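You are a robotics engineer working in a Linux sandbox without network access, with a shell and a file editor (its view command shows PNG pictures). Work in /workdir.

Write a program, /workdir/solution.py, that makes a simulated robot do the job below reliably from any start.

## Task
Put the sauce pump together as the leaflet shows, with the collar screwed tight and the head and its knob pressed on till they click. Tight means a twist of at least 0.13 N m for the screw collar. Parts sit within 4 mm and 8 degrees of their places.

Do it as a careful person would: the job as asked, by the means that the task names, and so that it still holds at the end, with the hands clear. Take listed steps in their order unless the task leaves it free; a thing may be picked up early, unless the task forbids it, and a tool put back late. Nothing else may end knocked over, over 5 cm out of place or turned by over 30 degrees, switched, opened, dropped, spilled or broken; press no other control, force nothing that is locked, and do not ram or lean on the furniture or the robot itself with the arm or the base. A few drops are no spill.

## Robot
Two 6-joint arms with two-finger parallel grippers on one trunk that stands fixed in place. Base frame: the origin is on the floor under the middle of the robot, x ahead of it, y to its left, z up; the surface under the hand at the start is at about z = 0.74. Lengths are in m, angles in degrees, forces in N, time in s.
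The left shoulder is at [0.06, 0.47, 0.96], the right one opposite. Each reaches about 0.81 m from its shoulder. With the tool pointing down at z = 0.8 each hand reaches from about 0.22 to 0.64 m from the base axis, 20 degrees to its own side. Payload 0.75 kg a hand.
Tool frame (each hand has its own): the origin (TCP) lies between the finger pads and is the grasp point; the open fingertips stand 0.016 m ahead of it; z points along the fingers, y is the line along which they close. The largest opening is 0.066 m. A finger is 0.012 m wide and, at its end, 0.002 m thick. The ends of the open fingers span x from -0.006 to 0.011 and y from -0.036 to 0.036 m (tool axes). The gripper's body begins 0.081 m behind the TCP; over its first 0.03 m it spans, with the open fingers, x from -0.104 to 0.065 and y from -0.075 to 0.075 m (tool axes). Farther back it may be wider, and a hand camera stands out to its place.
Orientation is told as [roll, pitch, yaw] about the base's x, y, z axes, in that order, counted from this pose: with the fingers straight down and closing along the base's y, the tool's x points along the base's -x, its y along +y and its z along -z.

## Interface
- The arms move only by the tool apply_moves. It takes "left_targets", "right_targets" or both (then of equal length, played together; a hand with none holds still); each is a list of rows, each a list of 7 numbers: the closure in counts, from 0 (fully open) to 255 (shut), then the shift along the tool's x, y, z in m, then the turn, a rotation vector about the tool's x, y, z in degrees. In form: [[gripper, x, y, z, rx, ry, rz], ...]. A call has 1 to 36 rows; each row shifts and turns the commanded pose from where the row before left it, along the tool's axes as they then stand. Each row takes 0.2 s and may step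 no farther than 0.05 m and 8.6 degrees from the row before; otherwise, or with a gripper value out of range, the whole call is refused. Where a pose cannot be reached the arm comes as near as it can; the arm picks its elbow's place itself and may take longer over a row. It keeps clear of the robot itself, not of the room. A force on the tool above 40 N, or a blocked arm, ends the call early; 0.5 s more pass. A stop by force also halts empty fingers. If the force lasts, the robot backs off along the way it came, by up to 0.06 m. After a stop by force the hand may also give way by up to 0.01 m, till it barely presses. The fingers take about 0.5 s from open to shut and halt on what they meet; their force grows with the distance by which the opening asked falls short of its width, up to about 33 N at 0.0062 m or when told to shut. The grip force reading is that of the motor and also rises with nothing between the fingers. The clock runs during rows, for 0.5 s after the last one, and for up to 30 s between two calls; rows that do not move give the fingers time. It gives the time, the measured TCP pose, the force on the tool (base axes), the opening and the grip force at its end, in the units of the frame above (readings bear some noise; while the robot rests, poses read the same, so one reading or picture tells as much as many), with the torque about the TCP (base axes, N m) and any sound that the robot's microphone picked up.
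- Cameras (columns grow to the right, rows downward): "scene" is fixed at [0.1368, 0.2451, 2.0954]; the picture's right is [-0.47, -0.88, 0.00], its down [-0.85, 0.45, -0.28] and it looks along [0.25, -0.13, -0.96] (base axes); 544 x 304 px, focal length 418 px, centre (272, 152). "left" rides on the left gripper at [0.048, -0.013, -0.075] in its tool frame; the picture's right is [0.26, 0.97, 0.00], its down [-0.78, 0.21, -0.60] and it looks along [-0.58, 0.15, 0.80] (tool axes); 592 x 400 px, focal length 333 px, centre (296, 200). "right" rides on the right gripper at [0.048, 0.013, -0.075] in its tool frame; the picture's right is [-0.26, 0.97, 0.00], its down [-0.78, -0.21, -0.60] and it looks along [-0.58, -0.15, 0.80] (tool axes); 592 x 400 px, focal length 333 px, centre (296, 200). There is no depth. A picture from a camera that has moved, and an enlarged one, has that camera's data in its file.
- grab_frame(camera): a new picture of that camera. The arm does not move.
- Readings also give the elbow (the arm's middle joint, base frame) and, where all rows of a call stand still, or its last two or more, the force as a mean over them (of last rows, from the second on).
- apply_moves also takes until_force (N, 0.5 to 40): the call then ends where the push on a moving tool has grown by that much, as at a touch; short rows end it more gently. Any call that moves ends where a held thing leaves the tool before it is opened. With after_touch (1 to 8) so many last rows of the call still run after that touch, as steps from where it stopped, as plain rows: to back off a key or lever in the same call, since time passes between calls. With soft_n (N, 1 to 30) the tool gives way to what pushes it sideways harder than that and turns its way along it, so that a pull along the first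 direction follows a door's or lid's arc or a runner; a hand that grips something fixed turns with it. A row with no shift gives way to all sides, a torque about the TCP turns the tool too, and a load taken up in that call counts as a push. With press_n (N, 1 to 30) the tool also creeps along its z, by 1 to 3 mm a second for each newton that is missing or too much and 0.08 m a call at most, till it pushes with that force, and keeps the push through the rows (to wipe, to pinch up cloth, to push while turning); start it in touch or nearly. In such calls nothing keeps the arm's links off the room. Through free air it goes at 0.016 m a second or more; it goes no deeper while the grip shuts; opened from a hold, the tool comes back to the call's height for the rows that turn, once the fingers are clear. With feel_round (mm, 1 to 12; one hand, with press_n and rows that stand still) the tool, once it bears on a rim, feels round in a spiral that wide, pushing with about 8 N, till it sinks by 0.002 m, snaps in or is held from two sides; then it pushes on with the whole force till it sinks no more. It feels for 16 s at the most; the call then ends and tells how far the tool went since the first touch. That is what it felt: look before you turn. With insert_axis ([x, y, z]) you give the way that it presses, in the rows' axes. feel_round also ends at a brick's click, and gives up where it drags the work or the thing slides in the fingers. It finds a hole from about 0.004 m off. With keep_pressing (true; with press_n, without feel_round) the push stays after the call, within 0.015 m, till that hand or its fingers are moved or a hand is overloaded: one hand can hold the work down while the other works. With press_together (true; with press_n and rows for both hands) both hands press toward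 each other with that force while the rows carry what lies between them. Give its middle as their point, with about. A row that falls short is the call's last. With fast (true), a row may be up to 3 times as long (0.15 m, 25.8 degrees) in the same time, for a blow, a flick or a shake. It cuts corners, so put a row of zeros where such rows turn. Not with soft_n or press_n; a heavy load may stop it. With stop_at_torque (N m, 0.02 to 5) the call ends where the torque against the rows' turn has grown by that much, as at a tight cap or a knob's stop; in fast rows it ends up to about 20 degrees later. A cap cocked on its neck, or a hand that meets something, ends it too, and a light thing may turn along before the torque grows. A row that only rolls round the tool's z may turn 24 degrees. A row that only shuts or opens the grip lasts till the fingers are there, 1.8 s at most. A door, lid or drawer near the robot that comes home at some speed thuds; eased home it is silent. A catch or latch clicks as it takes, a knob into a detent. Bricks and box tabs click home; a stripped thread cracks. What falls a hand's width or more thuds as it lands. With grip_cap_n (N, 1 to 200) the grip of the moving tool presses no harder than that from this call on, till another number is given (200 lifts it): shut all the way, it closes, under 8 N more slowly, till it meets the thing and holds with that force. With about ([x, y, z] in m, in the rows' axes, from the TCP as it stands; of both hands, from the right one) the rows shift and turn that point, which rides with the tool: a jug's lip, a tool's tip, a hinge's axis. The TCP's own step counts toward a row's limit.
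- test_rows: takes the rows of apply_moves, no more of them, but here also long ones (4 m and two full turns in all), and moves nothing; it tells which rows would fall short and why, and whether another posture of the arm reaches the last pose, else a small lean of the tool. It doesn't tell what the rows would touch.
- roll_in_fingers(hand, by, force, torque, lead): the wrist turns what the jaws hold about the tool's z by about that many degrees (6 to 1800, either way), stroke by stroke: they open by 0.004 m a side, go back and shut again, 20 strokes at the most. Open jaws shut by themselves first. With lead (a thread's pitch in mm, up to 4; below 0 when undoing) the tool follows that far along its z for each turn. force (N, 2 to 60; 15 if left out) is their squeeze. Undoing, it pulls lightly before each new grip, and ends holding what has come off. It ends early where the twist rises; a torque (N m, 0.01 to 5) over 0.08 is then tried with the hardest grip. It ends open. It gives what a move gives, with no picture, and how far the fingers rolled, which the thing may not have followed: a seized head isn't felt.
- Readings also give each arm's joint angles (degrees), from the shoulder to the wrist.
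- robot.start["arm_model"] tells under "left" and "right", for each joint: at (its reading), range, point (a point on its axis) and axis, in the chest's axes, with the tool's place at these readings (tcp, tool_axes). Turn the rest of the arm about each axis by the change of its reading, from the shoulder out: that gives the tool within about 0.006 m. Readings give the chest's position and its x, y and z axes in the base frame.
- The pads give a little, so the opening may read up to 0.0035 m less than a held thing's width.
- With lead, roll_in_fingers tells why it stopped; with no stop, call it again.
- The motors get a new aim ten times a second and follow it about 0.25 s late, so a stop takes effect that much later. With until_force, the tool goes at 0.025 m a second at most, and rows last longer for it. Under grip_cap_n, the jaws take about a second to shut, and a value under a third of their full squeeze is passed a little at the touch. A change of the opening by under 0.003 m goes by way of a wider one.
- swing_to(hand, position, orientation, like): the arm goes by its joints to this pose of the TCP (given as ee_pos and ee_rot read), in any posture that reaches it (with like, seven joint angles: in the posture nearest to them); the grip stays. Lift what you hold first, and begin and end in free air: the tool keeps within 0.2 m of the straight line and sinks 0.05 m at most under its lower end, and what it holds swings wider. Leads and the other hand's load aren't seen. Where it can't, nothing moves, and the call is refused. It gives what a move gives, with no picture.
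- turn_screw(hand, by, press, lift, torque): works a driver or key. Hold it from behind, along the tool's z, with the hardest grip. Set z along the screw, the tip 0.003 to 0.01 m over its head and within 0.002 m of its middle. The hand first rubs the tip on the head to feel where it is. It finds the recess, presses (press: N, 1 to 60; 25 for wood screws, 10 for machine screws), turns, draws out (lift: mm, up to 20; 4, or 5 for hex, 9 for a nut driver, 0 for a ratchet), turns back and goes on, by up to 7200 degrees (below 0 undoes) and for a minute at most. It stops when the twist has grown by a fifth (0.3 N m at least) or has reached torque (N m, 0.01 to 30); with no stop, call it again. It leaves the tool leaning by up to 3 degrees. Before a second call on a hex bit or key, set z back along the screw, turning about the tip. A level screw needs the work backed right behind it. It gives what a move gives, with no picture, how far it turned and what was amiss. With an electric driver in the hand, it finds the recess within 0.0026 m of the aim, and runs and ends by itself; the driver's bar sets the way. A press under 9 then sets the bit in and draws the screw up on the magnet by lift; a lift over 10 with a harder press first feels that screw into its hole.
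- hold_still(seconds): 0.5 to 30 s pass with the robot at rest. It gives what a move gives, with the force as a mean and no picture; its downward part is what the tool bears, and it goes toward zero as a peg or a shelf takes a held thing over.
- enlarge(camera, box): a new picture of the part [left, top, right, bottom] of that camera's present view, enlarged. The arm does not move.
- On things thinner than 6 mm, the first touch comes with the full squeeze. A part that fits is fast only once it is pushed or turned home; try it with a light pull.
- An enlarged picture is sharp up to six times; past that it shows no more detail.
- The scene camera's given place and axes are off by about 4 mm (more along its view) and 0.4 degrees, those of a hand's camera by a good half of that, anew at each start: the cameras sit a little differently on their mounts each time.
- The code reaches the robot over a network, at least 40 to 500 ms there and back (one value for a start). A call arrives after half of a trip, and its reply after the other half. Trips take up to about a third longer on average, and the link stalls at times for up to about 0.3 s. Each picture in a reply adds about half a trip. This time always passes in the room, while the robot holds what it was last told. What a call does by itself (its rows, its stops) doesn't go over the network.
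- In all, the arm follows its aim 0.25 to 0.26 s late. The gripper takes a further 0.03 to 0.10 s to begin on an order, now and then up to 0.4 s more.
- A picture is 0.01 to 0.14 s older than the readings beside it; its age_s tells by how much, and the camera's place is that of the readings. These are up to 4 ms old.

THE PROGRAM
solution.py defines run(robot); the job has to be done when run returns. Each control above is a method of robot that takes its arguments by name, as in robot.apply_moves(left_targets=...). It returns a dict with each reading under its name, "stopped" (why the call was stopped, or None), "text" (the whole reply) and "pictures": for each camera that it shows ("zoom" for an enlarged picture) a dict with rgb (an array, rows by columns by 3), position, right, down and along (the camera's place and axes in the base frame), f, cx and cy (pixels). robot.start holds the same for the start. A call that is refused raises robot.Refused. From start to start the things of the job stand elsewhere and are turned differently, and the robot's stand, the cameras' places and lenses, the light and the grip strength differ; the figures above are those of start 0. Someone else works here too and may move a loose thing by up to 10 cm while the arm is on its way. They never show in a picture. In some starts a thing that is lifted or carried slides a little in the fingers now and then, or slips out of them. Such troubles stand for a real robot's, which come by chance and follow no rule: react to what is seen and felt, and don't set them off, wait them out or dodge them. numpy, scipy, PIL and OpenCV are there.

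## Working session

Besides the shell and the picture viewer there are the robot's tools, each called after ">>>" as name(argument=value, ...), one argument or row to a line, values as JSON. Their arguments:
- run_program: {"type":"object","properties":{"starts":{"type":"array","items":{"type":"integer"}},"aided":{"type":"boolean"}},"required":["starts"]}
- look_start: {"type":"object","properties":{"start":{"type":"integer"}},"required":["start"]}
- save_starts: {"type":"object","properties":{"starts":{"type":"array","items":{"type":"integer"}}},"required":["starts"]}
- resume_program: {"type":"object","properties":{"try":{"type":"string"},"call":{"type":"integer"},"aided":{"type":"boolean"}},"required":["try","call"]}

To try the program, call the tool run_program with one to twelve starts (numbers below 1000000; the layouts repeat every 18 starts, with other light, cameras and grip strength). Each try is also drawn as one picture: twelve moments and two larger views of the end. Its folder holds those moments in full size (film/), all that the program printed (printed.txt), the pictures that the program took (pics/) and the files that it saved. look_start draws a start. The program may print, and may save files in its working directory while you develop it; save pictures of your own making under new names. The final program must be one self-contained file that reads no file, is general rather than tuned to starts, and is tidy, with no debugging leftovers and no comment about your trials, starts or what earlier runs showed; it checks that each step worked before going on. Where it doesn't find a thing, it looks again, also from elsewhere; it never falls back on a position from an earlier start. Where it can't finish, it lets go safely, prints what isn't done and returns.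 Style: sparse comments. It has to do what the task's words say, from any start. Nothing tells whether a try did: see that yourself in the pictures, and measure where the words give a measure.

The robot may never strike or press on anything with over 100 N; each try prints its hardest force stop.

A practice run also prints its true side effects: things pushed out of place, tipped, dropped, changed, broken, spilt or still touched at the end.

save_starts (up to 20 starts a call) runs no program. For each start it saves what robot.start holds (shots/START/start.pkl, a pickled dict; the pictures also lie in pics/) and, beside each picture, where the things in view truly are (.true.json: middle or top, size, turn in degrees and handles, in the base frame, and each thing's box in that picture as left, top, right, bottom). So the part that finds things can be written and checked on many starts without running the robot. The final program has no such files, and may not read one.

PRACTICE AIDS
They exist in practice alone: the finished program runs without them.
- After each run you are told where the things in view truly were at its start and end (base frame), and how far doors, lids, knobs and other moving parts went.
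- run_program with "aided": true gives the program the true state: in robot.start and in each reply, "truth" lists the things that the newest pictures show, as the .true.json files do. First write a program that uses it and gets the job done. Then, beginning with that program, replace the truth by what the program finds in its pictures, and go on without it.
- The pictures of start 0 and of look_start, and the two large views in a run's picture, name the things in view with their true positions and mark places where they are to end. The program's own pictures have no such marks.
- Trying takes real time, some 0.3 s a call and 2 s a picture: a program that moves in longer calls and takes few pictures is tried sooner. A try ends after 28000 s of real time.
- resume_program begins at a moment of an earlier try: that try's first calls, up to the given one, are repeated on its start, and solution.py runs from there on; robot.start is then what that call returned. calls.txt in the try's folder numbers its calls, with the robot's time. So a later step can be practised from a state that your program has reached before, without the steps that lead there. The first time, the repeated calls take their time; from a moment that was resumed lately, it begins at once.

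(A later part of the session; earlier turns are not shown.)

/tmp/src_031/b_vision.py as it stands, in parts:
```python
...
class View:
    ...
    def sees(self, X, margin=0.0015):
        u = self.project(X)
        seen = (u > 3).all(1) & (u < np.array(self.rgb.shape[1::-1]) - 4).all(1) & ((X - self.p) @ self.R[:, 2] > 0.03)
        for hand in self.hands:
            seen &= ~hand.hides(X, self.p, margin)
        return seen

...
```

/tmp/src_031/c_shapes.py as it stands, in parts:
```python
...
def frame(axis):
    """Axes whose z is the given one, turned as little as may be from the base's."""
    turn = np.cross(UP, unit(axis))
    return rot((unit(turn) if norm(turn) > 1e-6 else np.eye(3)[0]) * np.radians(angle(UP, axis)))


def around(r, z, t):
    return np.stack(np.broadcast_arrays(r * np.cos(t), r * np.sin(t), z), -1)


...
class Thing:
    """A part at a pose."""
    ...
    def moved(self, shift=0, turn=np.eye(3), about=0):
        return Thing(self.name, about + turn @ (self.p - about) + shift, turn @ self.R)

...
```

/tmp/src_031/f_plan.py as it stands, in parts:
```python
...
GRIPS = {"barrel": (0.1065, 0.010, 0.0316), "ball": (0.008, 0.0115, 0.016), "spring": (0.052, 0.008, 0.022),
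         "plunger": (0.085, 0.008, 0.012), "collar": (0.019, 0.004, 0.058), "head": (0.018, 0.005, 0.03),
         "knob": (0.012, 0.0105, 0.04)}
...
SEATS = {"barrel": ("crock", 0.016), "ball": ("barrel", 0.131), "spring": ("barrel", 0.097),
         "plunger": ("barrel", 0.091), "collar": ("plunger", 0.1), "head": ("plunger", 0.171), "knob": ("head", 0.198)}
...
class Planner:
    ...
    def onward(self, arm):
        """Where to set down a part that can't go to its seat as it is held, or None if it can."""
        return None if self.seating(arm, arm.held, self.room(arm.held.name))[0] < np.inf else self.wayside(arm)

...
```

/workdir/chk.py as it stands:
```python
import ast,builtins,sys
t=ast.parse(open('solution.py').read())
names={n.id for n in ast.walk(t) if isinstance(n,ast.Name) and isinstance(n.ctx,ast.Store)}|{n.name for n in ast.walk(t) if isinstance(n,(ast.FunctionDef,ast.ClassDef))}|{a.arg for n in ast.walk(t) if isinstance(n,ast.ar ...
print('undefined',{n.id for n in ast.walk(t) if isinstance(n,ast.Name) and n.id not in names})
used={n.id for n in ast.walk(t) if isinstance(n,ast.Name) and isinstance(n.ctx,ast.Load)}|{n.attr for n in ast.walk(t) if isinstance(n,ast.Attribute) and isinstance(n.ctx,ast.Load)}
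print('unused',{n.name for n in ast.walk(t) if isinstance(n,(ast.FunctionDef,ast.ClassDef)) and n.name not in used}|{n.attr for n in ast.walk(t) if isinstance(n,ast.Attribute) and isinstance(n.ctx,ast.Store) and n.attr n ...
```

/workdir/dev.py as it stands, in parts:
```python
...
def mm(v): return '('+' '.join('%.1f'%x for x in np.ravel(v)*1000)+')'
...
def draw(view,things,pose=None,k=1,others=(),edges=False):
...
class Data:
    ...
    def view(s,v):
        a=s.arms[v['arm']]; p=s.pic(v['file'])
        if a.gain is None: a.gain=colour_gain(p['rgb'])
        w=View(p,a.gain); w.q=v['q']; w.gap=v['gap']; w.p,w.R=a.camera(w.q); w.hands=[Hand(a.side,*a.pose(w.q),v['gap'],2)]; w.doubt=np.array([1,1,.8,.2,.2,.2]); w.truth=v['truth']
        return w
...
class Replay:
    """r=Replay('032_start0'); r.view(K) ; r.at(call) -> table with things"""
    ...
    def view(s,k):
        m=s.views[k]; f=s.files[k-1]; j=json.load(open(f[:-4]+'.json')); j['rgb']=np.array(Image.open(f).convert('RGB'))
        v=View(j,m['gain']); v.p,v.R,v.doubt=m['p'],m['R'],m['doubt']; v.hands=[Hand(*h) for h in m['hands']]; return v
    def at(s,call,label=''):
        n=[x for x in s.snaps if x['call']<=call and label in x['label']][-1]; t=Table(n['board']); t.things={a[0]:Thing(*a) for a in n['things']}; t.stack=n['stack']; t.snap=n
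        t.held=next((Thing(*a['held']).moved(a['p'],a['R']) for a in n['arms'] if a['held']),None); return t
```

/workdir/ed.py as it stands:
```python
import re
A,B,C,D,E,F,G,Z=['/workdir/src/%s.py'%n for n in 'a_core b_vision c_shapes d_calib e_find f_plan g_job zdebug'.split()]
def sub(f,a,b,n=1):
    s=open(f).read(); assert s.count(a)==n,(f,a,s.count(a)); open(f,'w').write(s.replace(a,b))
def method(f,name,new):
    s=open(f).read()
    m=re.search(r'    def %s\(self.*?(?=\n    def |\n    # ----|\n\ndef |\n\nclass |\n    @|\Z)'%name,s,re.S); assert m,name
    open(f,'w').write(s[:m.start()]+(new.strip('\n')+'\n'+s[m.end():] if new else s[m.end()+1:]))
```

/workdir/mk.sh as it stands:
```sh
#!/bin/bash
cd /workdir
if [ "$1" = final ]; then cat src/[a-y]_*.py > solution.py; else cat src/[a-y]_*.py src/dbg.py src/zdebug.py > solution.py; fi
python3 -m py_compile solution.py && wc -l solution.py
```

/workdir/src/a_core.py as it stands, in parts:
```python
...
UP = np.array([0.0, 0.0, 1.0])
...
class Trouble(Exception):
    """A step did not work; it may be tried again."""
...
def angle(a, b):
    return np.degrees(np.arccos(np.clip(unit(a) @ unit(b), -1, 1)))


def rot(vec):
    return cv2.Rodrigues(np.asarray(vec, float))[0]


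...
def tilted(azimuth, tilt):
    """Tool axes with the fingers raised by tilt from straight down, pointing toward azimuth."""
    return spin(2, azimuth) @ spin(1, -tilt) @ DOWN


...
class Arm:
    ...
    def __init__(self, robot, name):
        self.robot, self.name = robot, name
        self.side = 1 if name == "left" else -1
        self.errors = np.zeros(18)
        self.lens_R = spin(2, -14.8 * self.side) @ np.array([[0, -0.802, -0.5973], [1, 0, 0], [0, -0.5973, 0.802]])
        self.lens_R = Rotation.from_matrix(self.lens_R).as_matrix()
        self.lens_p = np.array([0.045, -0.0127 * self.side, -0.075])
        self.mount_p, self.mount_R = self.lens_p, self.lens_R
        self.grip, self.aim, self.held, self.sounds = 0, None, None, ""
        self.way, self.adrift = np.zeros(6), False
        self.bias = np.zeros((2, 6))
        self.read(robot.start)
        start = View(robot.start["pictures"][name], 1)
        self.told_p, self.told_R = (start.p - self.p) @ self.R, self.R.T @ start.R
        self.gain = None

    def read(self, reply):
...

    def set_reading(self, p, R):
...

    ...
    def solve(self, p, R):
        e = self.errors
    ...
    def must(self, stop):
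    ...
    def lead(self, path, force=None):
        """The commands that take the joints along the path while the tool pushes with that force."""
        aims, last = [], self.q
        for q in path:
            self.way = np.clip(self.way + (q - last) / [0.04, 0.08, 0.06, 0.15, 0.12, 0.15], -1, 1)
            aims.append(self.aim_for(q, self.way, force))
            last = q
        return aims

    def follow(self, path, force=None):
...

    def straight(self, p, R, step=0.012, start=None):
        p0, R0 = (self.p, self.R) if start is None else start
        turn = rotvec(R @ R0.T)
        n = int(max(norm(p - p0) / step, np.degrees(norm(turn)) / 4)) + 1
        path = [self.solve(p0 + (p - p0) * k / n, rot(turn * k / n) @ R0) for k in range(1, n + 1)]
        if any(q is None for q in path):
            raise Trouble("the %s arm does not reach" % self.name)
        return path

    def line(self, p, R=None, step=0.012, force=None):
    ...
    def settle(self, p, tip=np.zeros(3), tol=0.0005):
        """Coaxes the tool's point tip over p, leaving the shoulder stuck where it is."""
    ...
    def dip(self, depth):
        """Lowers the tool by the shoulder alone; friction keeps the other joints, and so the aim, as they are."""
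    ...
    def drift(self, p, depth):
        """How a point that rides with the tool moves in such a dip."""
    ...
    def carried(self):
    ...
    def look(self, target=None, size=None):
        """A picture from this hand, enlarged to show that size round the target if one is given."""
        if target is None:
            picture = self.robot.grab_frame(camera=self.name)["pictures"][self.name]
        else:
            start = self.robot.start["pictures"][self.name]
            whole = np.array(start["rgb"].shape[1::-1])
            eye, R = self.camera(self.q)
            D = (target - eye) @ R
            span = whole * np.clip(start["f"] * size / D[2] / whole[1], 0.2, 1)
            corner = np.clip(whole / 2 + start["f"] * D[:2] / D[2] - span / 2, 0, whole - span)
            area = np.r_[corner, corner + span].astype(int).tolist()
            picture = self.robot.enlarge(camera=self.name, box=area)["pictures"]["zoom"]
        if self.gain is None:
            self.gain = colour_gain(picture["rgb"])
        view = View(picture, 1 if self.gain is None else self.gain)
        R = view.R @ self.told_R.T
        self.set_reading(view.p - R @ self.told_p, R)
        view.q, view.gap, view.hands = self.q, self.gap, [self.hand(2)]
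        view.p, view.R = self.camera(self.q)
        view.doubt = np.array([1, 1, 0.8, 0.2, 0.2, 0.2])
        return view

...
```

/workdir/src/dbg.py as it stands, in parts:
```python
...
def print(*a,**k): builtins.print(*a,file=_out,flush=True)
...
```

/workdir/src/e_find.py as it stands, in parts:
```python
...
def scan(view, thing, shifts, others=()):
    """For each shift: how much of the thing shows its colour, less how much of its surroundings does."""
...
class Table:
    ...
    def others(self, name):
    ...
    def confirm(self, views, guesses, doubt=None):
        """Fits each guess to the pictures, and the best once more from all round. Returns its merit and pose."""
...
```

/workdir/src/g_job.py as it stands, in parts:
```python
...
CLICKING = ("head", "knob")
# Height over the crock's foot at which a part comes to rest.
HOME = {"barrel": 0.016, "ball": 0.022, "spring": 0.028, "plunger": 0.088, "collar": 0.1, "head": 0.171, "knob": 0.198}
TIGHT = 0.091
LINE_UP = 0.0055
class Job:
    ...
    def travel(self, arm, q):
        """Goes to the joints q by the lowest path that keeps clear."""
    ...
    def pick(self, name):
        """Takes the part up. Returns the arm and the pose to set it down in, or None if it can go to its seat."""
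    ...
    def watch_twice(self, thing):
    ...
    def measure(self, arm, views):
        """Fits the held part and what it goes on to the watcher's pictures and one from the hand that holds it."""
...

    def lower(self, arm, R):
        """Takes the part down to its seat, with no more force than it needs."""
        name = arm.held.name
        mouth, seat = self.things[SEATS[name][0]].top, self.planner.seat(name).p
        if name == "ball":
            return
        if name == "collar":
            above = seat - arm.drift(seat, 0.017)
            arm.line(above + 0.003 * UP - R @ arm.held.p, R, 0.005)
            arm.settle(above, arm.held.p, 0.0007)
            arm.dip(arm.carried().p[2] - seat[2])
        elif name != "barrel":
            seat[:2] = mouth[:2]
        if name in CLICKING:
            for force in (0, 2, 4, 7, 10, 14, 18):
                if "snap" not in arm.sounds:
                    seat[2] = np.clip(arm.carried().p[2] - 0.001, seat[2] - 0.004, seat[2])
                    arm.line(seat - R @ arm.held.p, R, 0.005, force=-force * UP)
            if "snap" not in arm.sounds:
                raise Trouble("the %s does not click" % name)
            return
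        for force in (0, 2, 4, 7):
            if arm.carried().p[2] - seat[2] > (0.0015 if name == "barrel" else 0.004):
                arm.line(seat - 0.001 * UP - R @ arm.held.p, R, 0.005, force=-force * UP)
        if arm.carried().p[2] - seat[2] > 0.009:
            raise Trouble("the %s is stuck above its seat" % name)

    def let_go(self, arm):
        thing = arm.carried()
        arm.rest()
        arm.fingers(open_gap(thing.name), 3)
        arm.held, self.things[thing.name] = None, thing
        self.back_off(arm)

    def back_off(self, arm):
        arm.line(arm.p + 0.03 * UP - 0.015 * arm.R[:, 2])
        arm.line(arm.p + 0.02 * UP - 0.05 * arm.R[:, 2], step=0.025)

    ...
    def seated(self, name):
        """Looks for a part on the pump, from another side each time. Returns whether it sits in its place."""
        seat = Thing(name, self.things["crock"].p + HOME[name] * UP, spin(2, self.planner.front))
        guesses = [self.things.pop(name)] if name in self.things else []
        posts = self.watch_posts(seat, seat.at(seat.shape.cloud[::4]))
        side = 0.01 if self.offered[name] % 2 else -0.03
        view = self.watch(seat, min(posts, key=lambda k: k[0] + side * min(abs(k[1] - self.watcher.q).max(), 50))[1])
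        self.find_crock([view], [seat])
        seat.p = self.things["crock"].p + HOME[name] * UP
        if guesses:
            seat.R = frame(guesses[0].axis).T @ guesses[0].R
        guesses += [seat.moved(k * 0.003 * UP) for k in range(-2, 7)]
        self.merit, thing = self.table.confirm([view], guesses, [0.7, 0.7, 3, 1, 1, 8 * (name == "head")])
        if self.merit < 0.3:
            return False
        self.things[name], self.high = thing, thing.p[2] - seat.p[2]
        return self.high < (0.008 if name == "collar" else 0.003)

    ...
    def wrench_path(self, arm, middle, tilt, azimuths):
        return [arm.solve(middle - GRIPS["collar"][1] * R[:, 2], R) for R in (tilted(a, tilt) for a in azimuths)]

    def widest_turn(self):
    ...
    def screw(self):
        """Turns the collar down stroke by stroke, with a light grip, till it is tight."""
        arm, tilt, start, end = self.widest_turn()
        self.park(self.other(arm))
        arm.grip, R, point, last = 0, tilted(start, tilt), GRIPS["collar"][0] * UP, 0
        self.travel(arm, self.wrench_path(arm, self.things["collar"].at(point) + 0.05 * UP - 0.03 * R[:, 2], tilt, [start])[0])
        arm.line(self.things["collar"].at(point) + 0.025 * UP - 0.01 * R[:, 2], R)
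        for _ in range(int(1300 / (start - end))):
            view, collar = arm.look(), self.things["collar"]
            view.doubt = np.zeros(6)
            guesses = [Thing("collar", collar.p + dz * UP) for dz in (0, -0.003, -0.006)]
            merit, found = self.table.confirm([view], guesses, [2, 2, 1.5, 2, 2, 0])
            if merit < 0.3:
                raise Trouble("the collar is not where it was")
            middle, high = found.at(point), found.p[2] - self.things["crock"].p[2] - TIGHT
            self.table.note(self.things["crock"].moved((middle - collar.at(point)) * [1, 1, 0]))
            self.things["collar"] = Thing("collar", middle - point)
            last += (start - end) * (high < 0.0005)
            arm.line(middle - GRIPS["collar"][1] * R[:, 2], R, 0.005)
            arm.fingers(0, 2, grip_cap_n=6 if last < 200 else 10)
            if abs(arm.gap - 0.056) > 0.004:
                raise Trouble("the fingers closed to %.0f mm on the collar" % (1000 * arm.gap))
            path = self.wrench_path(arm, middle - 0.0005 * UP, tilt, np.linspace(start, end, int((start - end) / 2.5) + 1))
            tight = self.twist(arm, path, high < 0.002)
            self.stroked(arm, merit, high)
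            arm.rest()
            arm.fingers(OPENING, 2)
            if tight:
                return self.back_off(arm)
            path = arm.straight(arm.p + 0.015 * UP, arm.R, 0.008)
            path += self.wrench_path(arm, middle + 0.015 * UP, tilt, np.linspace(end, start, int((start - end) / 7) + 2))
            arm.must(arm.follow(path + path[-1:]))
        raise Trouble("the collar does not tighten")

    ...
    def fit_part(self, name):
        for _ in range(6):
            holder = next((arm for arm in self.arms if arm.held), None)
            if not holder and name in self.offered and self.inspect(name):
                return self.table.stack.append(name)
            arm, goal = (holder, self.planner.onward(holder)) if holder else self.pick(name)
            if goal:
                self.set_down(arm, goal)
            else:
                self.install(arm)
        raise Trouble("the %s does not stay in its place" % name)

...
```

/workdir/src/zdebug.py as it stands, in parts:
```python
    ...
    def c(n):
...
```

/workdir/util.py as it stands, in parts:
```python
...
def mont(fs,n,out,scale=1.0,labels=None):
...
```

```bash
cd /workdir; grep -v "in hand\|LACK\|stopped in row\| stroke \| measure" runs/033_start15/dbg.txt | cut -c1-130 | head -90 | grep -v "^  File\|^    "; echo; grep -v "in hand\|LACK\|stopped in row\| measure" runs/033_start6/dbg.txt | cut -c1-130 | awk '/ front/{f=1} f'
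```

```text
[10 p8] survey cro(-4.1 10.0 -0.0) kno(-3.3 9.4 0.0) bal(-4.9 10.1 -0.1) col(-3.7 10.4 -0.1) bar(-4.5 9.7 0.1) plu(-4.9 10.5 0.0) 
[24 p15] cal left [0.24 0.34] [-0.   0.   0.1 -0.7  0.6  2.3]
[39 p22] cal right [0.25 0.54] [ 0.1 -0.   0.1  0.  -0.8 -2.8]
[41 p23]  sight barrel right 1 0.59 err(-6.2 8.7 0.3) tilt 0/0
[43 p24]  sight barrel right 2 0.70 err(-5.4 9.8 -0.3) tilt 0/0
[48 p24]  grasp barrel tilt 37 cost 1.9 gap 29.7 [65. 47. 53.  4. 44. -5.]
[80 p33]  enter True (0.6 0.6 6.1) (-0.7 -1.4 -11.4) 
[81 p33]  lowered barrel (1.7 0.6 -0.3) [1.1, -0.2, 6.0]  sep 51
[87 p34] CHECK barrel True 0.75 high 0.5 true (1.0 1.0 18.0) t0 crock 0.68 err(-5.0 11.0 -0.2) tilt 0/0
[90 p35]  sight ball left 1 0.89 err(-4.9 10.4 -0.0) tilt 0/0
[92 p36]  sight ball left 2 0.87 err(-5.3 9.9 -0.2) tilt 0/0
[99 p36]  grasp ball tilt 27 cost 1.1 gap 14.3 [ 48.  30.  99. -32.  36.  70.]
[114 p42]  lowered ball (1.6 -0.6 4.1) [0.3, 0.0, -0.7]  sep 52
   [116] {'heard': 'thud'}
[120 p43] CHECK ball True 0.70 true (1.0 1.0 -24.0) t32
[123 p44]  sight spring left 1 0.76 err(-7.9 12.5 1.4) tilt 0/0
[125 p45]  sight spring left 2 0.64 err(-7.7 9.9 2.1) tilt 1/0
[129 p45]  grasp spring tilt 26 cost 0.7 gap 21.0 [ 42.  29.  92. -26.  41.  57.]
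[152 p54]  enter True (0.2 -0.6 8.2) (-1.6 1.2 -13.8) 
[153 p54]  lowered spring (-1.0 0.8 -7.0) [7.6, -6.7, 0.2]  sep 51
[159 p55] CHECK spring True 1.33 true (0.0 1.0 4.0) t0
[162 p56]  sight plunger left 1 0.92 err(-5.0 10.2 -0.3) tilt 0/0
[164 p57]  sight plunger left 2 0.86 err(-4.6 10.5 -0.8) tilt 0/0
[169 p57]  grasp plunger tilt 32 cost 0.8 gap 10.7 [ 32.  24.  95. -32.  40.  61.]
[189 p63]  enter True (-0.0 -0.8 6.8) (-1.6 0.9 -11.5) 
[190 p63]  lowered plunger (-0.4 1.0 -2.8) [6.5, -6.9, 1.4]  sep 51
[196 p64] CHECK plunger True 0.64 high 0.3 true (1.0 1.0 84.0) t0 crock 0.62 err(-4.8 10.7 -0.2) tilt 0/0
[199 p65]  sight collar right 1 0.71 err(-3.4 11.1 -0.7) tilt 0/0
[201 p66]  sight collar right 2 0.72 err(-3.6 11.0 -0.9) tilt 0/0
[205 p66]  grasp collar tilt 32 cost 2.9 gap 56.0 [ 14.  37.  89.  37.  39. -70.]
[226 p72]  enter True (0.4 -0.1 6.9) (-0.6 -1.3 -16.5) 
[232 p72]  lowered collar (0.9 -0.8 -1.1) [-3.2, -2.1, 1.7]  sep 52
[238 p73] CHECK collar True 0.76 high -1.0 true (0.0 0.0 67.0) t0 crock 0.70 err(-4.3 10.4 -0.2) tilt 0/0
[238 p73]  turn left [ 35.   9. -78.]
[316 p84]  front 179.91202696681486 [149. 211.] -91.0 48.0 err(-5.3 11.3 -0.2) tilt 0/0
[319 p85]  sight head right 1 0.84 err(-4.6 10.0 0.1) tilt 4/4 yaw -14/-14
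[321 p86]  sight head right 2 0.81 err(-3.1 9.7 -1.3) tilt 3/4 yaw -14/-14
[333 p86]  grasp head tilt 41 cost 4.2 gap 29.2 [  26.   38.   90.   23.   83. -150.]
[418 p107]  enter False (-4.4 -4.4 2.9) (-1.0 -3.5 0.7) 
[504 p125]  enter True (-0.1 0.1 -0.9) (0.5 -1.0 -8.3) 
   [507] {'heard': 'snap'}
[507 p125]  lowered head (-2.3 -0.6 2.0) [1.7, -0.5, 8.2] snap sep 52
[513 p126] CHECK head True 0.64 high 2.0 true (0.4 0.3 137.0) t0 crock 0.85 err(-5.2 11.2 -0.3) tilt 0/0
[516 p127]  sight knob right 1 0.88 err(-1.2 11.6 -1.4) tilt 0/0
[518 p128]  sight knob right 2 0.86 err(-2.3 8.6 -1.4) tilt 0/0
[525 p128]  grasp knob tilt 37 cost 2.1 gap 38.6 [ 33.  33.  98. -43.  61. 123.]
[595 p149]  enter True (-1.6 -0.8 5.4) (-0.1 -0.7 -7.4) 
   [596] {'heard': 'snap'}
[596 p149]  lowered knob (1.6 0.4 0.9) [7.3, 7.7, 1.3] snap sep 52
[601 p149] CHECK knob None [0.78 0.78] high 0.0 true (1.0 0.0 155.0) t0 crock 0.85 err(-4.6 10.6 -0.4) tilt 0/0
Traceback (most recent call last):
RuntimeError: CAP

END calls 601 pics 149 real 2218 cpu 227

[322 p78]  front 175.4737908260371 [144. 207.] -94.0 81.0 err(-13.7 4.3 -0.4) tilt 0/0
[325 p79]  sight head right 1 0.83 err(-13.4 5.3 -0.9) tilt 13/12 yaw 153/154
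[328 p80]  sight head left 1 0.79 err(-14.4 4.8 -0.2) tilt 13/12 yaw 152/154
[330 p81]  sight head left 2 0.83 err(-13.7 4.5 -0.3) tilt 13/12 yaw 153/154
[339 p81]  grasp head tilt 32 cost 2.4 gap 29.0 [ 68.  46.  76. -48.  34.  60.]
[392 p99]  enter True (-0.2 -0.3 5.0) (-1.0 -0.8 -5.4) 
   [395] {'heard': 'snap'}
[395 p99]  lowered head (-1.5 0.5 1.7) [6.2, -5.5, 14.4] snap sep 65
[400 p100] CHECK head True 0.58 high 1.4 true (0.9 0.5 137.0) t1 crock 0.88 err(-15.4 4.2 -0.5) tilt 0/0
[403 p101]  sight knob right 1 0.86 err(-11.7 5.6 -1.5) tilt 0/0
[405 p102]  sight knob right 2 0.88 err(-13.4 4.9 -2.0) tilt 0/0
[412 p102]  grasp knob tilt 32 cost 0.9 gap 38.0 [ 28.  45.  74.  33.  38. -50.]
[436 p108]  enter True (-0.1 -0.2 2.6) (-0.2 0.2 -6.1) 
   [437] {'heard': 'snap'}
[437 p108]  lowered knob (0.2 1.8 2.5) [7.5, 7.1, 3.7] snap sep 73
[443 p109] CHECK knob True 0.84 high -0.3 true (0.0 0.0 154.0) t1 crock 0.87 err(-14.4 3.8 -0.5) tilt 0/0
[448 p111]  spout 10.6 0.57 err(-12.4 3.2 -1.3) tilt 1/1 yaw 165/165
[465 p113]  spout 1.1 0.60 err(-11.9 4.7 -1.4) tilt 1/1 yaw 174/174
END calls 466 pics 113 real 1754 cpu 182
```

```bash
cd /workdir; cat > an42.py <<'E'
exec(open('dev.py').read())
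r=Replay('033_start7'); t=r.at(283); v=r.view(80); v.doubt=np.zeros(6); c=t.things['collar']; print(c.p-t.things['crock'].p,c.axis)
m,f=t.confirm([v],[Thing('collar',c.p+dz*UP) for dz in (0,-.003,-.006)],[2,2,1.5,2,2,0]); print(m,f.p-t.things['crock'].p,f.axis, v.sees(f.at(f.shape.cloud)).mean(), scan(v,f,np.zeros((1,3)),t.others('collar')))
m,g=t.confirm([v],[Thing('collar',c.p,frame(UP+around(.12,0,k))) for k in range(6)],[2,2,1.5,2,2,0]); print(m,g.p-t.things['crock'].p,g.axis)
ims=[draw(v,[f]),draw(v,[g])]
for run,call,k in (('033_start7',283,79),('033_start13',273,95),('033_start1',278,80),('033_start10',429,130),('033_start15',238,73)):
    r=Replay(run); t=r.at(call); v=r.view(k); c=t.things['collar']; s=Thing('collar',t.things['crock'].p+.1*UP)
    for G in ([s.moved(k*.003*UP) for k in range(-1,3)],[Thing('collar',s.p+.004*UP,frame(UP+around(.12,0,k))) for k in range(6)]):
        m,g=t.confirm([v],G,[.7,.7,3,2,2,0]); print(run,'%.2f'%m,mm(g.p-s.p),'%.1f'%angle(g.axis,UP),end=' | ')
    print()
mont(ims,2,'pics/m1.png')
E
python3 an42.py
```

```text
[0.0005 0.0024 0.1049] [ 0.0858 -0.081   0.993 ]
0.17195743743591002 [0.0036 0.0031 0.0982] [-0.0537 -0.0191  0.9984] 0.8546255506607929 [0.7018]
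0.643238875837308 [-0.0002  0.0001  0.1047] [ 0.0974 -0.0826  0.9918]
033_start7 0.74 (0.2 1.7 5.0) 7.3 | 033_start7 0.74 (0.2 1.6 4.7) 7.2 | 
033_start13 0.50 (1.8 1.6 2.4) 5.1 | 033_start13 0.69 (0.9 0.2 3.7) 8.3 | 
033_start1 0.71 (2.1 1.9 -1.4) 0.3 | 033_start1 0.50 (2.6 1.5 1.4) 6.4 | 
033_start10 0.77 (-1.3 -0.2 -1.4) 0.1 | 033_start10 0.77 (0.5 -0.3 -1.3) 0.1 | 
033_start15 0.76 (2.0 -0.1 -1.2) 0.2 | 033_start15 0.76 (0.6 0.0 -1.3) 0.1 | 
```

View /workdir/pics/m1.png

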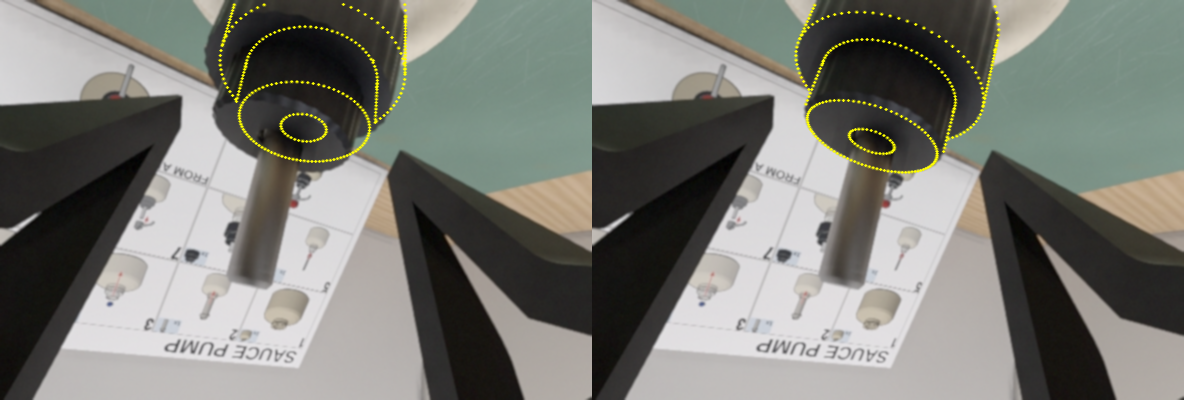

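```bash
cd /workdir; cat > e1.py <<'E'
from ed import *
sub(A,'''        self.told_p, self.told_R = (start.p - self.p) @ self.R, self.R.T @ start.R
''','''        self.told_p = np.array([0.0476, -0.0126 * self.side, -0.0751])
        self.told_shift, self.told_R = start.p - self.p - self.R @ self.told_p, self.R.T @ start.R
''')
sub(A,'self.set_reading(view.p - R @ self.told_p, R)','self.set_reading(view.p - self.told_shift - R @ self.told_p, R)')
sub(G,'"collar": 0.1, "head": 0.171, "knob": 0.198}\nTIGHT','"collar": 0.099, "head": 0.172, "knob": 0.198}\nTIGHT')
method(G,'lower','''    def lower(self, arm, R):
        """Takes the part down to its seat, with no more force than it needs."""
        name = arm.held.name
        mouth, seat = self.things[SEATS[name][0]].top, self.planner.seat(name).p
        if name == "ball":
            return
        if name == "collar":
            return self.lower_collar(arm, R)
        if name != "barrel":
            seat[:2] = mouth[:2]
        if name in CLICKING:
            for force in (0, 2, 4, 7, 10, 14, 18):
                if "snap" not in arm.sounds:
                    seat[2] = np.clip(arm.carried().p[2] - 0.001, seat[2] - 0.004, seat[2])
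                    arm.line(seat - R @ arm.held.p, R, 0.005, force=-force * UP)
            if "snap" not in arm.sounds:
                raise Trouble("the %s does not click" % name)
            return
        for force in (0, 2, 4, 7):
            if arm.carried().p[2] - seat[2] > (0.0015 if name == "barrel" else 0.004):
                arm.line(seat - 0.001 * UP - R @ arm.held.p, R, 0.005, force=-force * UP)
        if arm.carried().p[2] - seat[2] > 0.009:
            raise Trouble("the %s is stuck above its seat" % name)

    def lower_collar(self, arm, R):
        """The collar fits the neck closely, so it is lined up once more just above it."""
        for _ in range(3):
            R = frame(R @ arm.held.axis).T @ R
            arm.line(self.planner.seat("collar").p + 0.019 * UP - R @ arm.held.p, R, 0.005)
            self.measure(arm, self.watch_twice(arm.carried()))
            neck = self.things["crock"].top
            arm.settle(neck - arm.drift(neck, 0.008), arm.held.p)
            for _ in range(2):
                arm.dip(arm.carried().p[2] - self.planner.seat("collar").p[2] + 0.001)
                if arm.carried().p[2] - self.planner.seat("collar").p[2] < 0.0025:
                    return
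''')
sub(G,'''        guesses += [seat.moved(k * 0.003 * UP) for k in range(-2, 7)]
''','''        guesses += [seat.moved(k * 0.003 * UP) for k in range(-2, 7)]
        if name == "collar":
            guesses += [Thing(name, seat.p + 0.005 * UP, frame(UP + around(0.12, 0, k))) for k in range(6)]
''')
sub(G,'return self.high < (0.008 if name == "collar" else 0.003)','return self.high < 0.003')
sub(G,'''            arm, goal = (holder, self.planner.onward(holder)) if holder else self.pick(name)
            if goal:''','''            arm, goal = (holder, None) if holder else self.pick(name)
            goal = goal or self.planner.onward(arm)
            if goal:''')
sub(G,'''        arm.grip, R, point, last = 0, tilted(start, tilt), GRIPS["collar"][0] * UP, 0
        self.travel(arm, self.wrench_path(arm, self.things["collar"].at(point) + 0.05 * UP - 0.03 * R[:, 2], tilt, [start])[0])
        arm.line(self.things["collar"].at(point) + 0.025 * UP - 0.01 * R[:, 2], R)
        for _ in range(int(1300 / (start - end))):
            view, collar''','''        arm.grip, R, point, last = 0, tilted(start, tilt), GRIPS["collar"][0] * UP, 0
        middle, S = self.things["collar"].at(point), tilted((start + end) / 2, tilt)
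        self.travel(arm, arm.solve(middle + 0.04 * UP - 0.03 * S[:, 2], S))
        back = np.linspace((start + end) / 2, start, 8)
        for _ in range(int(1300 / (start - end))):
            path = arm.straight(middle + 0.015 * UP - GRIPS["collar"][1] * arm.R[:, 2], arm.R, 0.008)
            path += self.wrench_path(arm, middle + 0.015 * UP, tilt, back)
            arm.must(arm.follow(path + path[-1:]))
            view, collar''')
sub(G,'''            path = arm.straight(arm.p + 0.015 * UP, arm.R, 0.008)
            path += self.wrench_path(arm, middle + 0.015 * UP, tilt, np.linspace(end, start, int((start - end) / 7) + 2))
            arm.must(arm.follow(path + path[-1:]))
''','''            back = np.linspace(end, start, int((start - end) / 7) + 2)
''')
sub(G,'''        return [arm.solve(middle - GRIPS["collar"][1] * R[:, 2], R) for R in (tilted(a, tilt) for a in azimuths)]
''','''        return [arm.solve(middle - GRIPS["collar"][1] * R[:, 2], R) for R in (tilted(a, tilt) for a in azimuths)]
''')
sub(A,'''        aims, last = [], self.q
        for q in path:
''','''        aims, last = [], self.q
        if any(q is None for q in path):
            raise Trouble("the %s arm does not reach" % self.name)
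        for q in path:
''')
sub(A,'''        path = [self.solve(p0 + (p - p0) * k / n, rot(turn * k / n) @ R0) for k in range(1, n + 1)]
        if any(q is None for q in path):
            raise Trouble("the %s arm does not reach" % self.name)
        return path
''','''        return [self.solve(p0 + (p - p0) * k / n, rot(turn * k / n) @ R0) for k in range(1, n + 1)]
''')
sub(A,'''    def straight(self, p, R, step=0.012, start=None):
        p0, R0 = (self.p, self.R) if start is None else start
''','''    def straight(self, p, R, step=0.012):
        p0, R0 = self.p, self.R
''')
E
python3 e1.py; grep -n "straight(" src/*.py; sed -i 's/^CAP=600/CAP=800/' src/dbg.py; ./mk.sh; python3 chk.py; cat layouts.txt | cut -c1-200 | head -20
```

```text
src/a_core.py:233:    def straight(self, p, R, step=0.012):
src/a_core.py:240:        self.must(self.follow(self.straight(p, self.R if R is None else R, step), force))
src/g_job.py:529:            path = arm.straight(middle + 0.015 * UP - GRIPS["collar"][1] * arm.R[:, 2], arm.R, 0.008)
1985 solution.py
undefined {'tries'}
unused {'_', '__getattr__'}
0 [0.3507, 0.2276, 1.0445] [0.3345, -0.1154, 1.0278] [0.0002, -0.0001, 0.9599] [0.137 0.245 2.095] 417.6 333.2
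     pump barrel [0.628, -0.06, 0.806] [0.045, 0.045, 0.112] 132.0 0 [0.75, 0.862]
     valve ball [0.549, 0.345, 0.758] [0.016, 0.016, 0.016] -34.0 0 [0.75, 0.766]
     pump spring [0.343, 0.125, 0.77] [0.023, 0.022, 0.06] -33.0 0 [0.74, 0.8]
     pump plunger [0.535, 0.25, 0.8] [0.024, 0.024, 0.1] -90.0 0 [0.75, 0.85]
     screw collar [0.525, 0.169, 0.771] [0.058, 0.058, 0.042] -20.0 0 [0.75, 0.791]
     pump head [0.507, -0.213, 0.768] [0.03, 0.096, 0.036] -5.0 0 [0.75, 0.786]
     push knob [0.353, 0.001, 0.75] [0.04, 0.04, 0.02] 101.0 0 [0.74, 0.761]
     sauce crock [0.505, 0.01, 0.804] [0.12, 0.12, 0.108] -90.0 0 [0.75, 0.858]
     green prep board [0.535, 0.01, 0.749] [0.76, 0.32, 0.018] -90.0 0 [0.74, 0.758]
     brown drumette [0.47, -0.438, 0.758] [0.082, 0.036, 0.028] -176.0 0 [0.744, 0.772]
1 [0.3324, 0.2547, 1.0343] [0.2814, -0.0697, 1.0563] [0.0001, -0.0001, 0.9598] [0.249 0.386 1.771] 417.6 333.2
     pump barrel [0.64, 0.273, 0.806] [0.045, 0.045, 0.112] 2.0 0 [0.75, 0.862]
     valve ball [0.406, 0.333, 0.758] [0.016, 0.016, 0.016] 142.0 0 [0.75, 0.766]
     pump spring [0.478, 0.248, 0.78] [0.023, 0.022, 0.06] 99.0 0 [0.75, 0.81]
     pump plunger [0.535, 0.35, 0.8] [0.024, 0.024, 0.1] -90.0 0 [0.75, 0.85]
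     screw collar [0.398, -0.173, 0.771] [0.058, 0.058, 0.042] -141.0 0 [0.75, 0.791]
     pump head [0.541, -0.19, 0.768] [0.03, 0.096, 0.036] -19.0 0 [0.75, 0.786]
     push knob [0.586, -0.058, 0.76] [0.04, 0.04, 0.02] -31.0 0 [0.75, 0.77]
     sauce crock [0.505, 0.11, 0.804] [0.12, 0.12, 0.108] -90.0 0 [0.75, 0.858]
```

>>> run_program(
  starts=[1,2,5,7,9,14,16,17],
  aided=true,
)

```text
start 1: the program ran to its end; ended at 1113 s after 514 calls; force stops 0; side effects: none; picture: runs/034_start1/film.png
truly, at the start (base frame, m): pump barrel middle [0.64, 0.273, 0.806], turned 2.0 degrees; valve ball middle [0.406, 0.333, 0.758], turned 142.0 degrees; pump spring middle [0.478, 0.248, 0.78], turned 99.0 degrees; pump plunger middle [0.535, 0.35, 0.8], turned -90.0 degrees; screw collar middle [0.398, -0.173, 0.771], turned -141.0 degrees; pump head middle [0.541, -0.19, 0.768], turned -19.0 degrees; push knob middle [0.586, -0.058, 0.76], turned -31.0 degrees; sauce crock middle [0.505, 0.11, 0.804], turned -90.0 degrees; green prep board middle [0.535, 0.11, 0.749], turned -90.0 degrees
truly, at the end (base frame, m): pump plunger middle [0.503, 0.111, 0.888], turned -124.0 degrees; screw collar middle [0.502, 0.112, 0.862], turned -154.0 degrees; pump head middle [0.47, 0.111, 0.94], turned -89.0 degrees; push knob middle [0.503, 0.111, 0.958], turned 4.0 degrees; yellow drumette middle [0.47, -0.399, 0.759], turned -2.0 degrees; red drumette middle [0.47, -0.462, 0.758], turned 176.0 degrees; oblong dish middle [0.47, -0.4, 0.746], turned 180.0 degrees; brown drumette middle [0.47, -0.338, 0.758], turned -176.0 degrees; dip tub middle [0.51, -0.6, 0.756], turned -90.0 degrees

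start 2: the program ran to its end; ended at 1103 s after 473 calls; force stops 0; side effects: none; picture: runs/034_start2/film.png
truly, at the start (base frame, m): pump barrel middle [0.305, 0.197, 0.759], turned -87.0 degrees; valve ball middle [0.609, 0.26, 0.758], turned 96.0 degrees; pump spring middle [0.56, 0.13, 0.78], turned -56.0 degrees; pump plunger middle [0.535, 0.25, 0.8], turned -90.0 degrees; screw collar middle [0.336, 0.071, 0.761], turned -162.0 degrees; pump head middle [0.497, -0.333, 0.768], turned -53.0 degrees; push knob middle [0.391, -0.075, 0.76], turned -163.0 degrees; sauce crock middle [0.505, 0.01, 0.804], turned -90.0 degrees; green prep board middle [0.535, 0.01, 0.749], turned -90.0 degrees
truly, at the end (base frame, m): pump plunger middle [0.504, 0.009, 0.888], turned -97.0 degrees; screw collar middle [0.505, 0.009, 0.862], turned -122.0 degrees; pump head middle [0.471, 0.01, 0.94], turned -92.0 degrees; push knob middle [0.504, 0.009, 0.958], turned 172.0 degrees; yellow drumette middle [0.47, -0.499, 0.759], turned -2.0 degrees; brown drumette middle [0.47, -0.438, 0.758], turned -176.0 degrees; oblong dish middle [0.47, -0.5, 0.746], turned 180.0 degrees; red drumette middle [0.47, -0.562, 0.758], turned 176.0 degrees; dip tub middle [0.51, -0.7, 0.756], turned -90.0 degrees

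start 5: the program ran to its end; ended at 1062 s after 453 calls; force stops 0; side effects: none; picture: runs/034_start5/film.png
truly, at the start (base frame, m): pump barrel middle [0.411, 0.307, 0.806], turned 78.0 degrees; valve ball middle [0.376, 0.215, 0.758], turned 99.0 degrees; pump spring middle [0.466, -0.105, 0.78], turned 87.0 degrees; pump plunger middle [0.535, 0.25, 0.8], turned -90.0 degrees; screw collar middle [0.378, 0.007, 0.771], turned 119.0 degrees; pump head middle [0.411, -0.307, 0.768], turned 15.0 degrees; push knob middle [0.505, -0.319, 0.76], turned -109.0 degrees; sauce crock middle [0.505, 0.01, 0.804], turned -90.0 degrees; brown drumette middle [0.47, -0.438, 0.758], turned -176.0 degrees; green prep board middle [0.535, 0.01, 0.749], turned -90.0 degrees; yellow drumette middle [0.47, -0.499, 0.759], turned -2.0 degrees; oblong dish middle [0.47, -0.5, 0.746], turned 180.0 degrees
truly, at the end (base frame, m): pump plunger middle [0.499, 0.01, 0.888], turned -160.0 degrees; screw collar middle [0.5, 0.011, 0.862], turned 44.0 degrees; pump head middle [0.466, 0.015, 0.94], turned -98.0 degrees; push knob middle [0.499, 0.01, 0.959], turned -6.0 degrees; yellow drumette middle [0.47, -0.499, 0.759], turned -2.0 degrees; brown drumette middle [0.47, -0.438, 0.758], turned -176.0 degrees; oblong dish middle [0.47, -0.5, 0.746], turned 180.0 degrees; red drumette middle [0.47, -0.562, 0.758], turned 176.0 degrees; dip tub middle [0.51, -0.7, 0.756], turned -90.0 degrees

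start 7: the program ran to its end; ended at 1057 s after 510 calls; force stops 0; side effects: none; picture: runs/034_start7/film.png
truly, at the start (base frame, m): pump barrel middle [0.61, 0.288, 0.806], turned -136.0 degrees; valve ball middle [0.385, 0.113, 0.758], turned 63.0 degrees; pump spring middle [0.643, 0.087, 0.78], turned -74.0 degrees; pump plunger middle [0.535, 0.35, 0.8], turned -90.0 degrees; screw collar middle [0.43, -0.194, 0.771], turned -177.0 degrees; pump head middle [0.382, -0.002, 0.768], turned -89.0 degrees; push knob middle [0.368, 0.231, 0.758], turned -135.0 degrees; sauce crock middle [0.505, 0.11, 0.804], turned -90.0 degrees; green prep board middle [0.535, 0.11, 0.749], turned -90.0 degrees
truly, at the end (base frame, m): pump plunger middle [0.504, 0.109, 0.888], turned -115.0 degrees; screw collar middle [0.504, 0.11, 0.862], turned -171.0 degrees; pump head middle [0.471, 0.111, 0.94], turned -93.0 degrees; push knob middle [0.504, 0.109, 0.958], turned 1.0 degrees; yellow drumette middle [0.47, -0.399, 0.759], turned -2.0 degrees; red drumette middle [0.47, -0.462, 0.758], turned 176.0 degrees; oblong dish middle [0.47, -0.4, 0.746], turned 180.0 degrees; brown drumette middle [0.47, -0.338, 0.758], turned -176.0 degrees; dip tub middle [0.51, -0.6, 0.756], turned -90.0 degrees

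start 9: the program ran to its end; ended at 995 s after 448 calls; force stops 0; side effects: none; picture: runs/034_start9/film.png
truly, at the start (base frame, m): pump barrel middle [0.299, 0.125, 0.76], turned 97.0 degrees; valve ball middle [0.611, 0.348, 0.758], turned -156.0 degrees; pump spring middle [0.353, 0.215, 0.77], turned -63.0 degrees; pump plunger middle [0.535, 0.45, 0.8], turned -90.0 degrees; screw collar middle [0.644, 0.123, 0.771], turned -150.0 degrees; pump head middle [0.547, 0.027, 0.768], turned -88.0 degrees; push knob middle [0.572, -0.066, 0.76], turned 158.0 degrees; sauce crock middle [0.505, 0.21, 0.804], turned -90.0 degrees; leaflet middle [0.664, -0.68, 0.873], turned -90.0 degrees; green prep board middle [0.535, 0.21, 0.749], turned -90.0 degrees; red drumette middle [0.47, -0.362, 0.758], turned 176.0 degrees
truly, at the end (base frame, m): pump plunger middle [0.504, 0.21, 0.888], turned -116.0 degrees; screw collar middle [0.503, 0.21, 0.862], turned 128.0 degrees; pump head middle [0.47, 0.212, 0.939], turned -93.0 degrees; push knob middle [0.503, 0.211, 0.958], turned -137.0 degrees; red drumette middle [0.47, -0.362, 0.758], turned 176.0 degrees; dip tub middle [0.51, -0.5, 0.756], turned -90.0 degrees; oblong dish middle [0.47, -0.3, 0.746], turned 180.0 degrees; brown drumette middle [0.47, -0.238, 0.758], turned -176.0 degrees; sauce crock middle [0.503, 0.21, 0.804], turned -91.0 degrees

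start 14: the program ran to its end; ended at 913 s after 402 calls; force stops 0; side effects: none; picture: runs/034_start14/film.png
truly, at the start (base frame, m): pump barrel middle [0.358, 0.269, 0.796], turned -92.0 degrees; valve ball middle [0.345, -0.025, 0.748], turned -176.0 degrees; pump spring middle [0.504, 0.095, 0.78], turned 172.0 degrees; pump plunger middle [0.535, 0.25, 0.8], turned -90.0 degrees; screw collar middle [0.428, -0.302, 0.771], turned -146.0 degrees; pump head middle [0.471, -0.184, 0.768], turned -179.0 degrees; push knob middle [0.409, 0.048, 0.76], turned 178.0 degrees; sauce crock middle [0.505, 0.01, 0.804], turned -90.0 degrees; green prep board middle [0.535, 0.01, 0.749], turned -90.0 degrees
truly, at the end (base frame, m): pump plunger middle [0.504, 0.011, 0.888], turned -149.0 degrees; screw collar middle [0.504, 0.011, 0.862], turned 127.0 degrees; pump head middle [0.471, 0.011, 0.94], turned -90.0 degrees; push knob middle [0.504, 0.011, 0.958], turned 139.0 degrees; yellow drumette middle [0.47, -0.499, 0.759], turned -2.0 degrees; brown drumette middle [0.47, -0.438, 0.758], turned -176.0 degrees; oblong dish middle [0.47, -0.5, 0.746], turned 180.0 degrees; red drumette middle [0.47, -0.562, 0.758], turned 176.0 degrees; dip tub middle [0.51, -0.7, 0.756], turned -90.0 degrees

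start 16: the program ran to its end; ended at 1154 s after 460 calls; force stops 0; side effects: none; picture: runs/034_start16/film.png
truly, at the start (base frame, m): pump barrel middle [0.493, 0.32, 0.806], turned -122.0 degrees; valve ball middle [0.388, 0.069, 0.758], turned -24.0 degrees; pump spring middle [0.476, 0.202, 0.78], turned -16.0 degrees; pump plunger middle [0.535, 0.25, 0.8], turned -90.0 degrees; screw collar middle [0.546, -0.158, 0.771], turned -14.0 degrees; pump head middle [0.403, -0.008, 0.768], turned -165.0 degrees; push knob middle [0.482, -0.246, 0.76], turned 86.0 degrees; sauce crock middle [0.505, 0.01, 0.804], turned -90.0 degrees; green prep board middle [0.535, 0.01, 0.749], turned -90.0 degrees
truly, at the end (base frame, m): pump plunger middle [0.503, 0.011, 0.888], turned -92.0 degrees; screw collar middle [0.503, 0.011, 0.862], turned -68.0 degrees; pump head middle [0.469, 0.012, 0.939], turned -92.0 degrees; push knob middle [0.502, 0.01, 0.958], turned 23.0 degrees; yellow drumette middle [0.47, -0.499, 0.759], turned -2.0 degrees; brown drumette middle [0.47, -0.438, 0.758], turned -176.0 degrees; oblong dish middle [0.47, -0.5, 0.746], turned 180.0 degrees; red drumette middle [0.47, -0.562, 0.758], turned 176.0 degrees

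start 17: the program ran to its end; ended at 1055 s after 447 calls; force stops 0; side effects: none; picture: runs/034_start17/film.png
truly, at the start (base frame, m): pump barrel middle [0.626, -0.047, 0.806], turned 0.0 degrees; valve ball middle [0.482, -0.074, 0.758], turned 25.0 degrees; pump spring middle [0.473, 0.229, 0.78], turned -115.0 degrees; pump plunger middle [0.535, 0.25, 0.8], turned -90.0 degrees; screw collar middle [0.343, 0.081, 0.761], turned 29.0 degrees; pump head middle [0.468, -0.2, 0.768], turned 103.0 degrees; push knob middle [0.546, -0.288, 0.76], turned -104.0 degrees; sauce crock middle [0.505, 0.01, 0.804], turned -90.0 degrees; green prep board middle [0.535, 0.01, 0.749], turned -90.0 degrees; brown drumette middle [0.47, -0.438, 0.758], turned -176.0 degrees
truly, at the end (base frame, m): pump plunger middle [0.503, 0.009, 0.888], turned -157.0 degrees; screw collar middle [0.504, 0.009, 0.863], turned 26.0 degrees; pump head middle [0.47, 0.009, 0.94], turned -90.0 degrees; push knob middle [0.504, 0.009, 0.959], turned -25.0 degrees; yellow drumette middle [0.47, -0.499, 0.759], turned -2.0 degrees; brown drumette middle [0.47, -0.438, 0.758], turned -176.0 degrees; oblong dish middle [0.47, -0.5, 0.746], turned 180.0 degrees; red drumette middle [0.47, -0.562, 0.758], turned 176.0 degrees; dip tub middle [0.51, -0.7, 0.756], turned -90.0 degrees
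```

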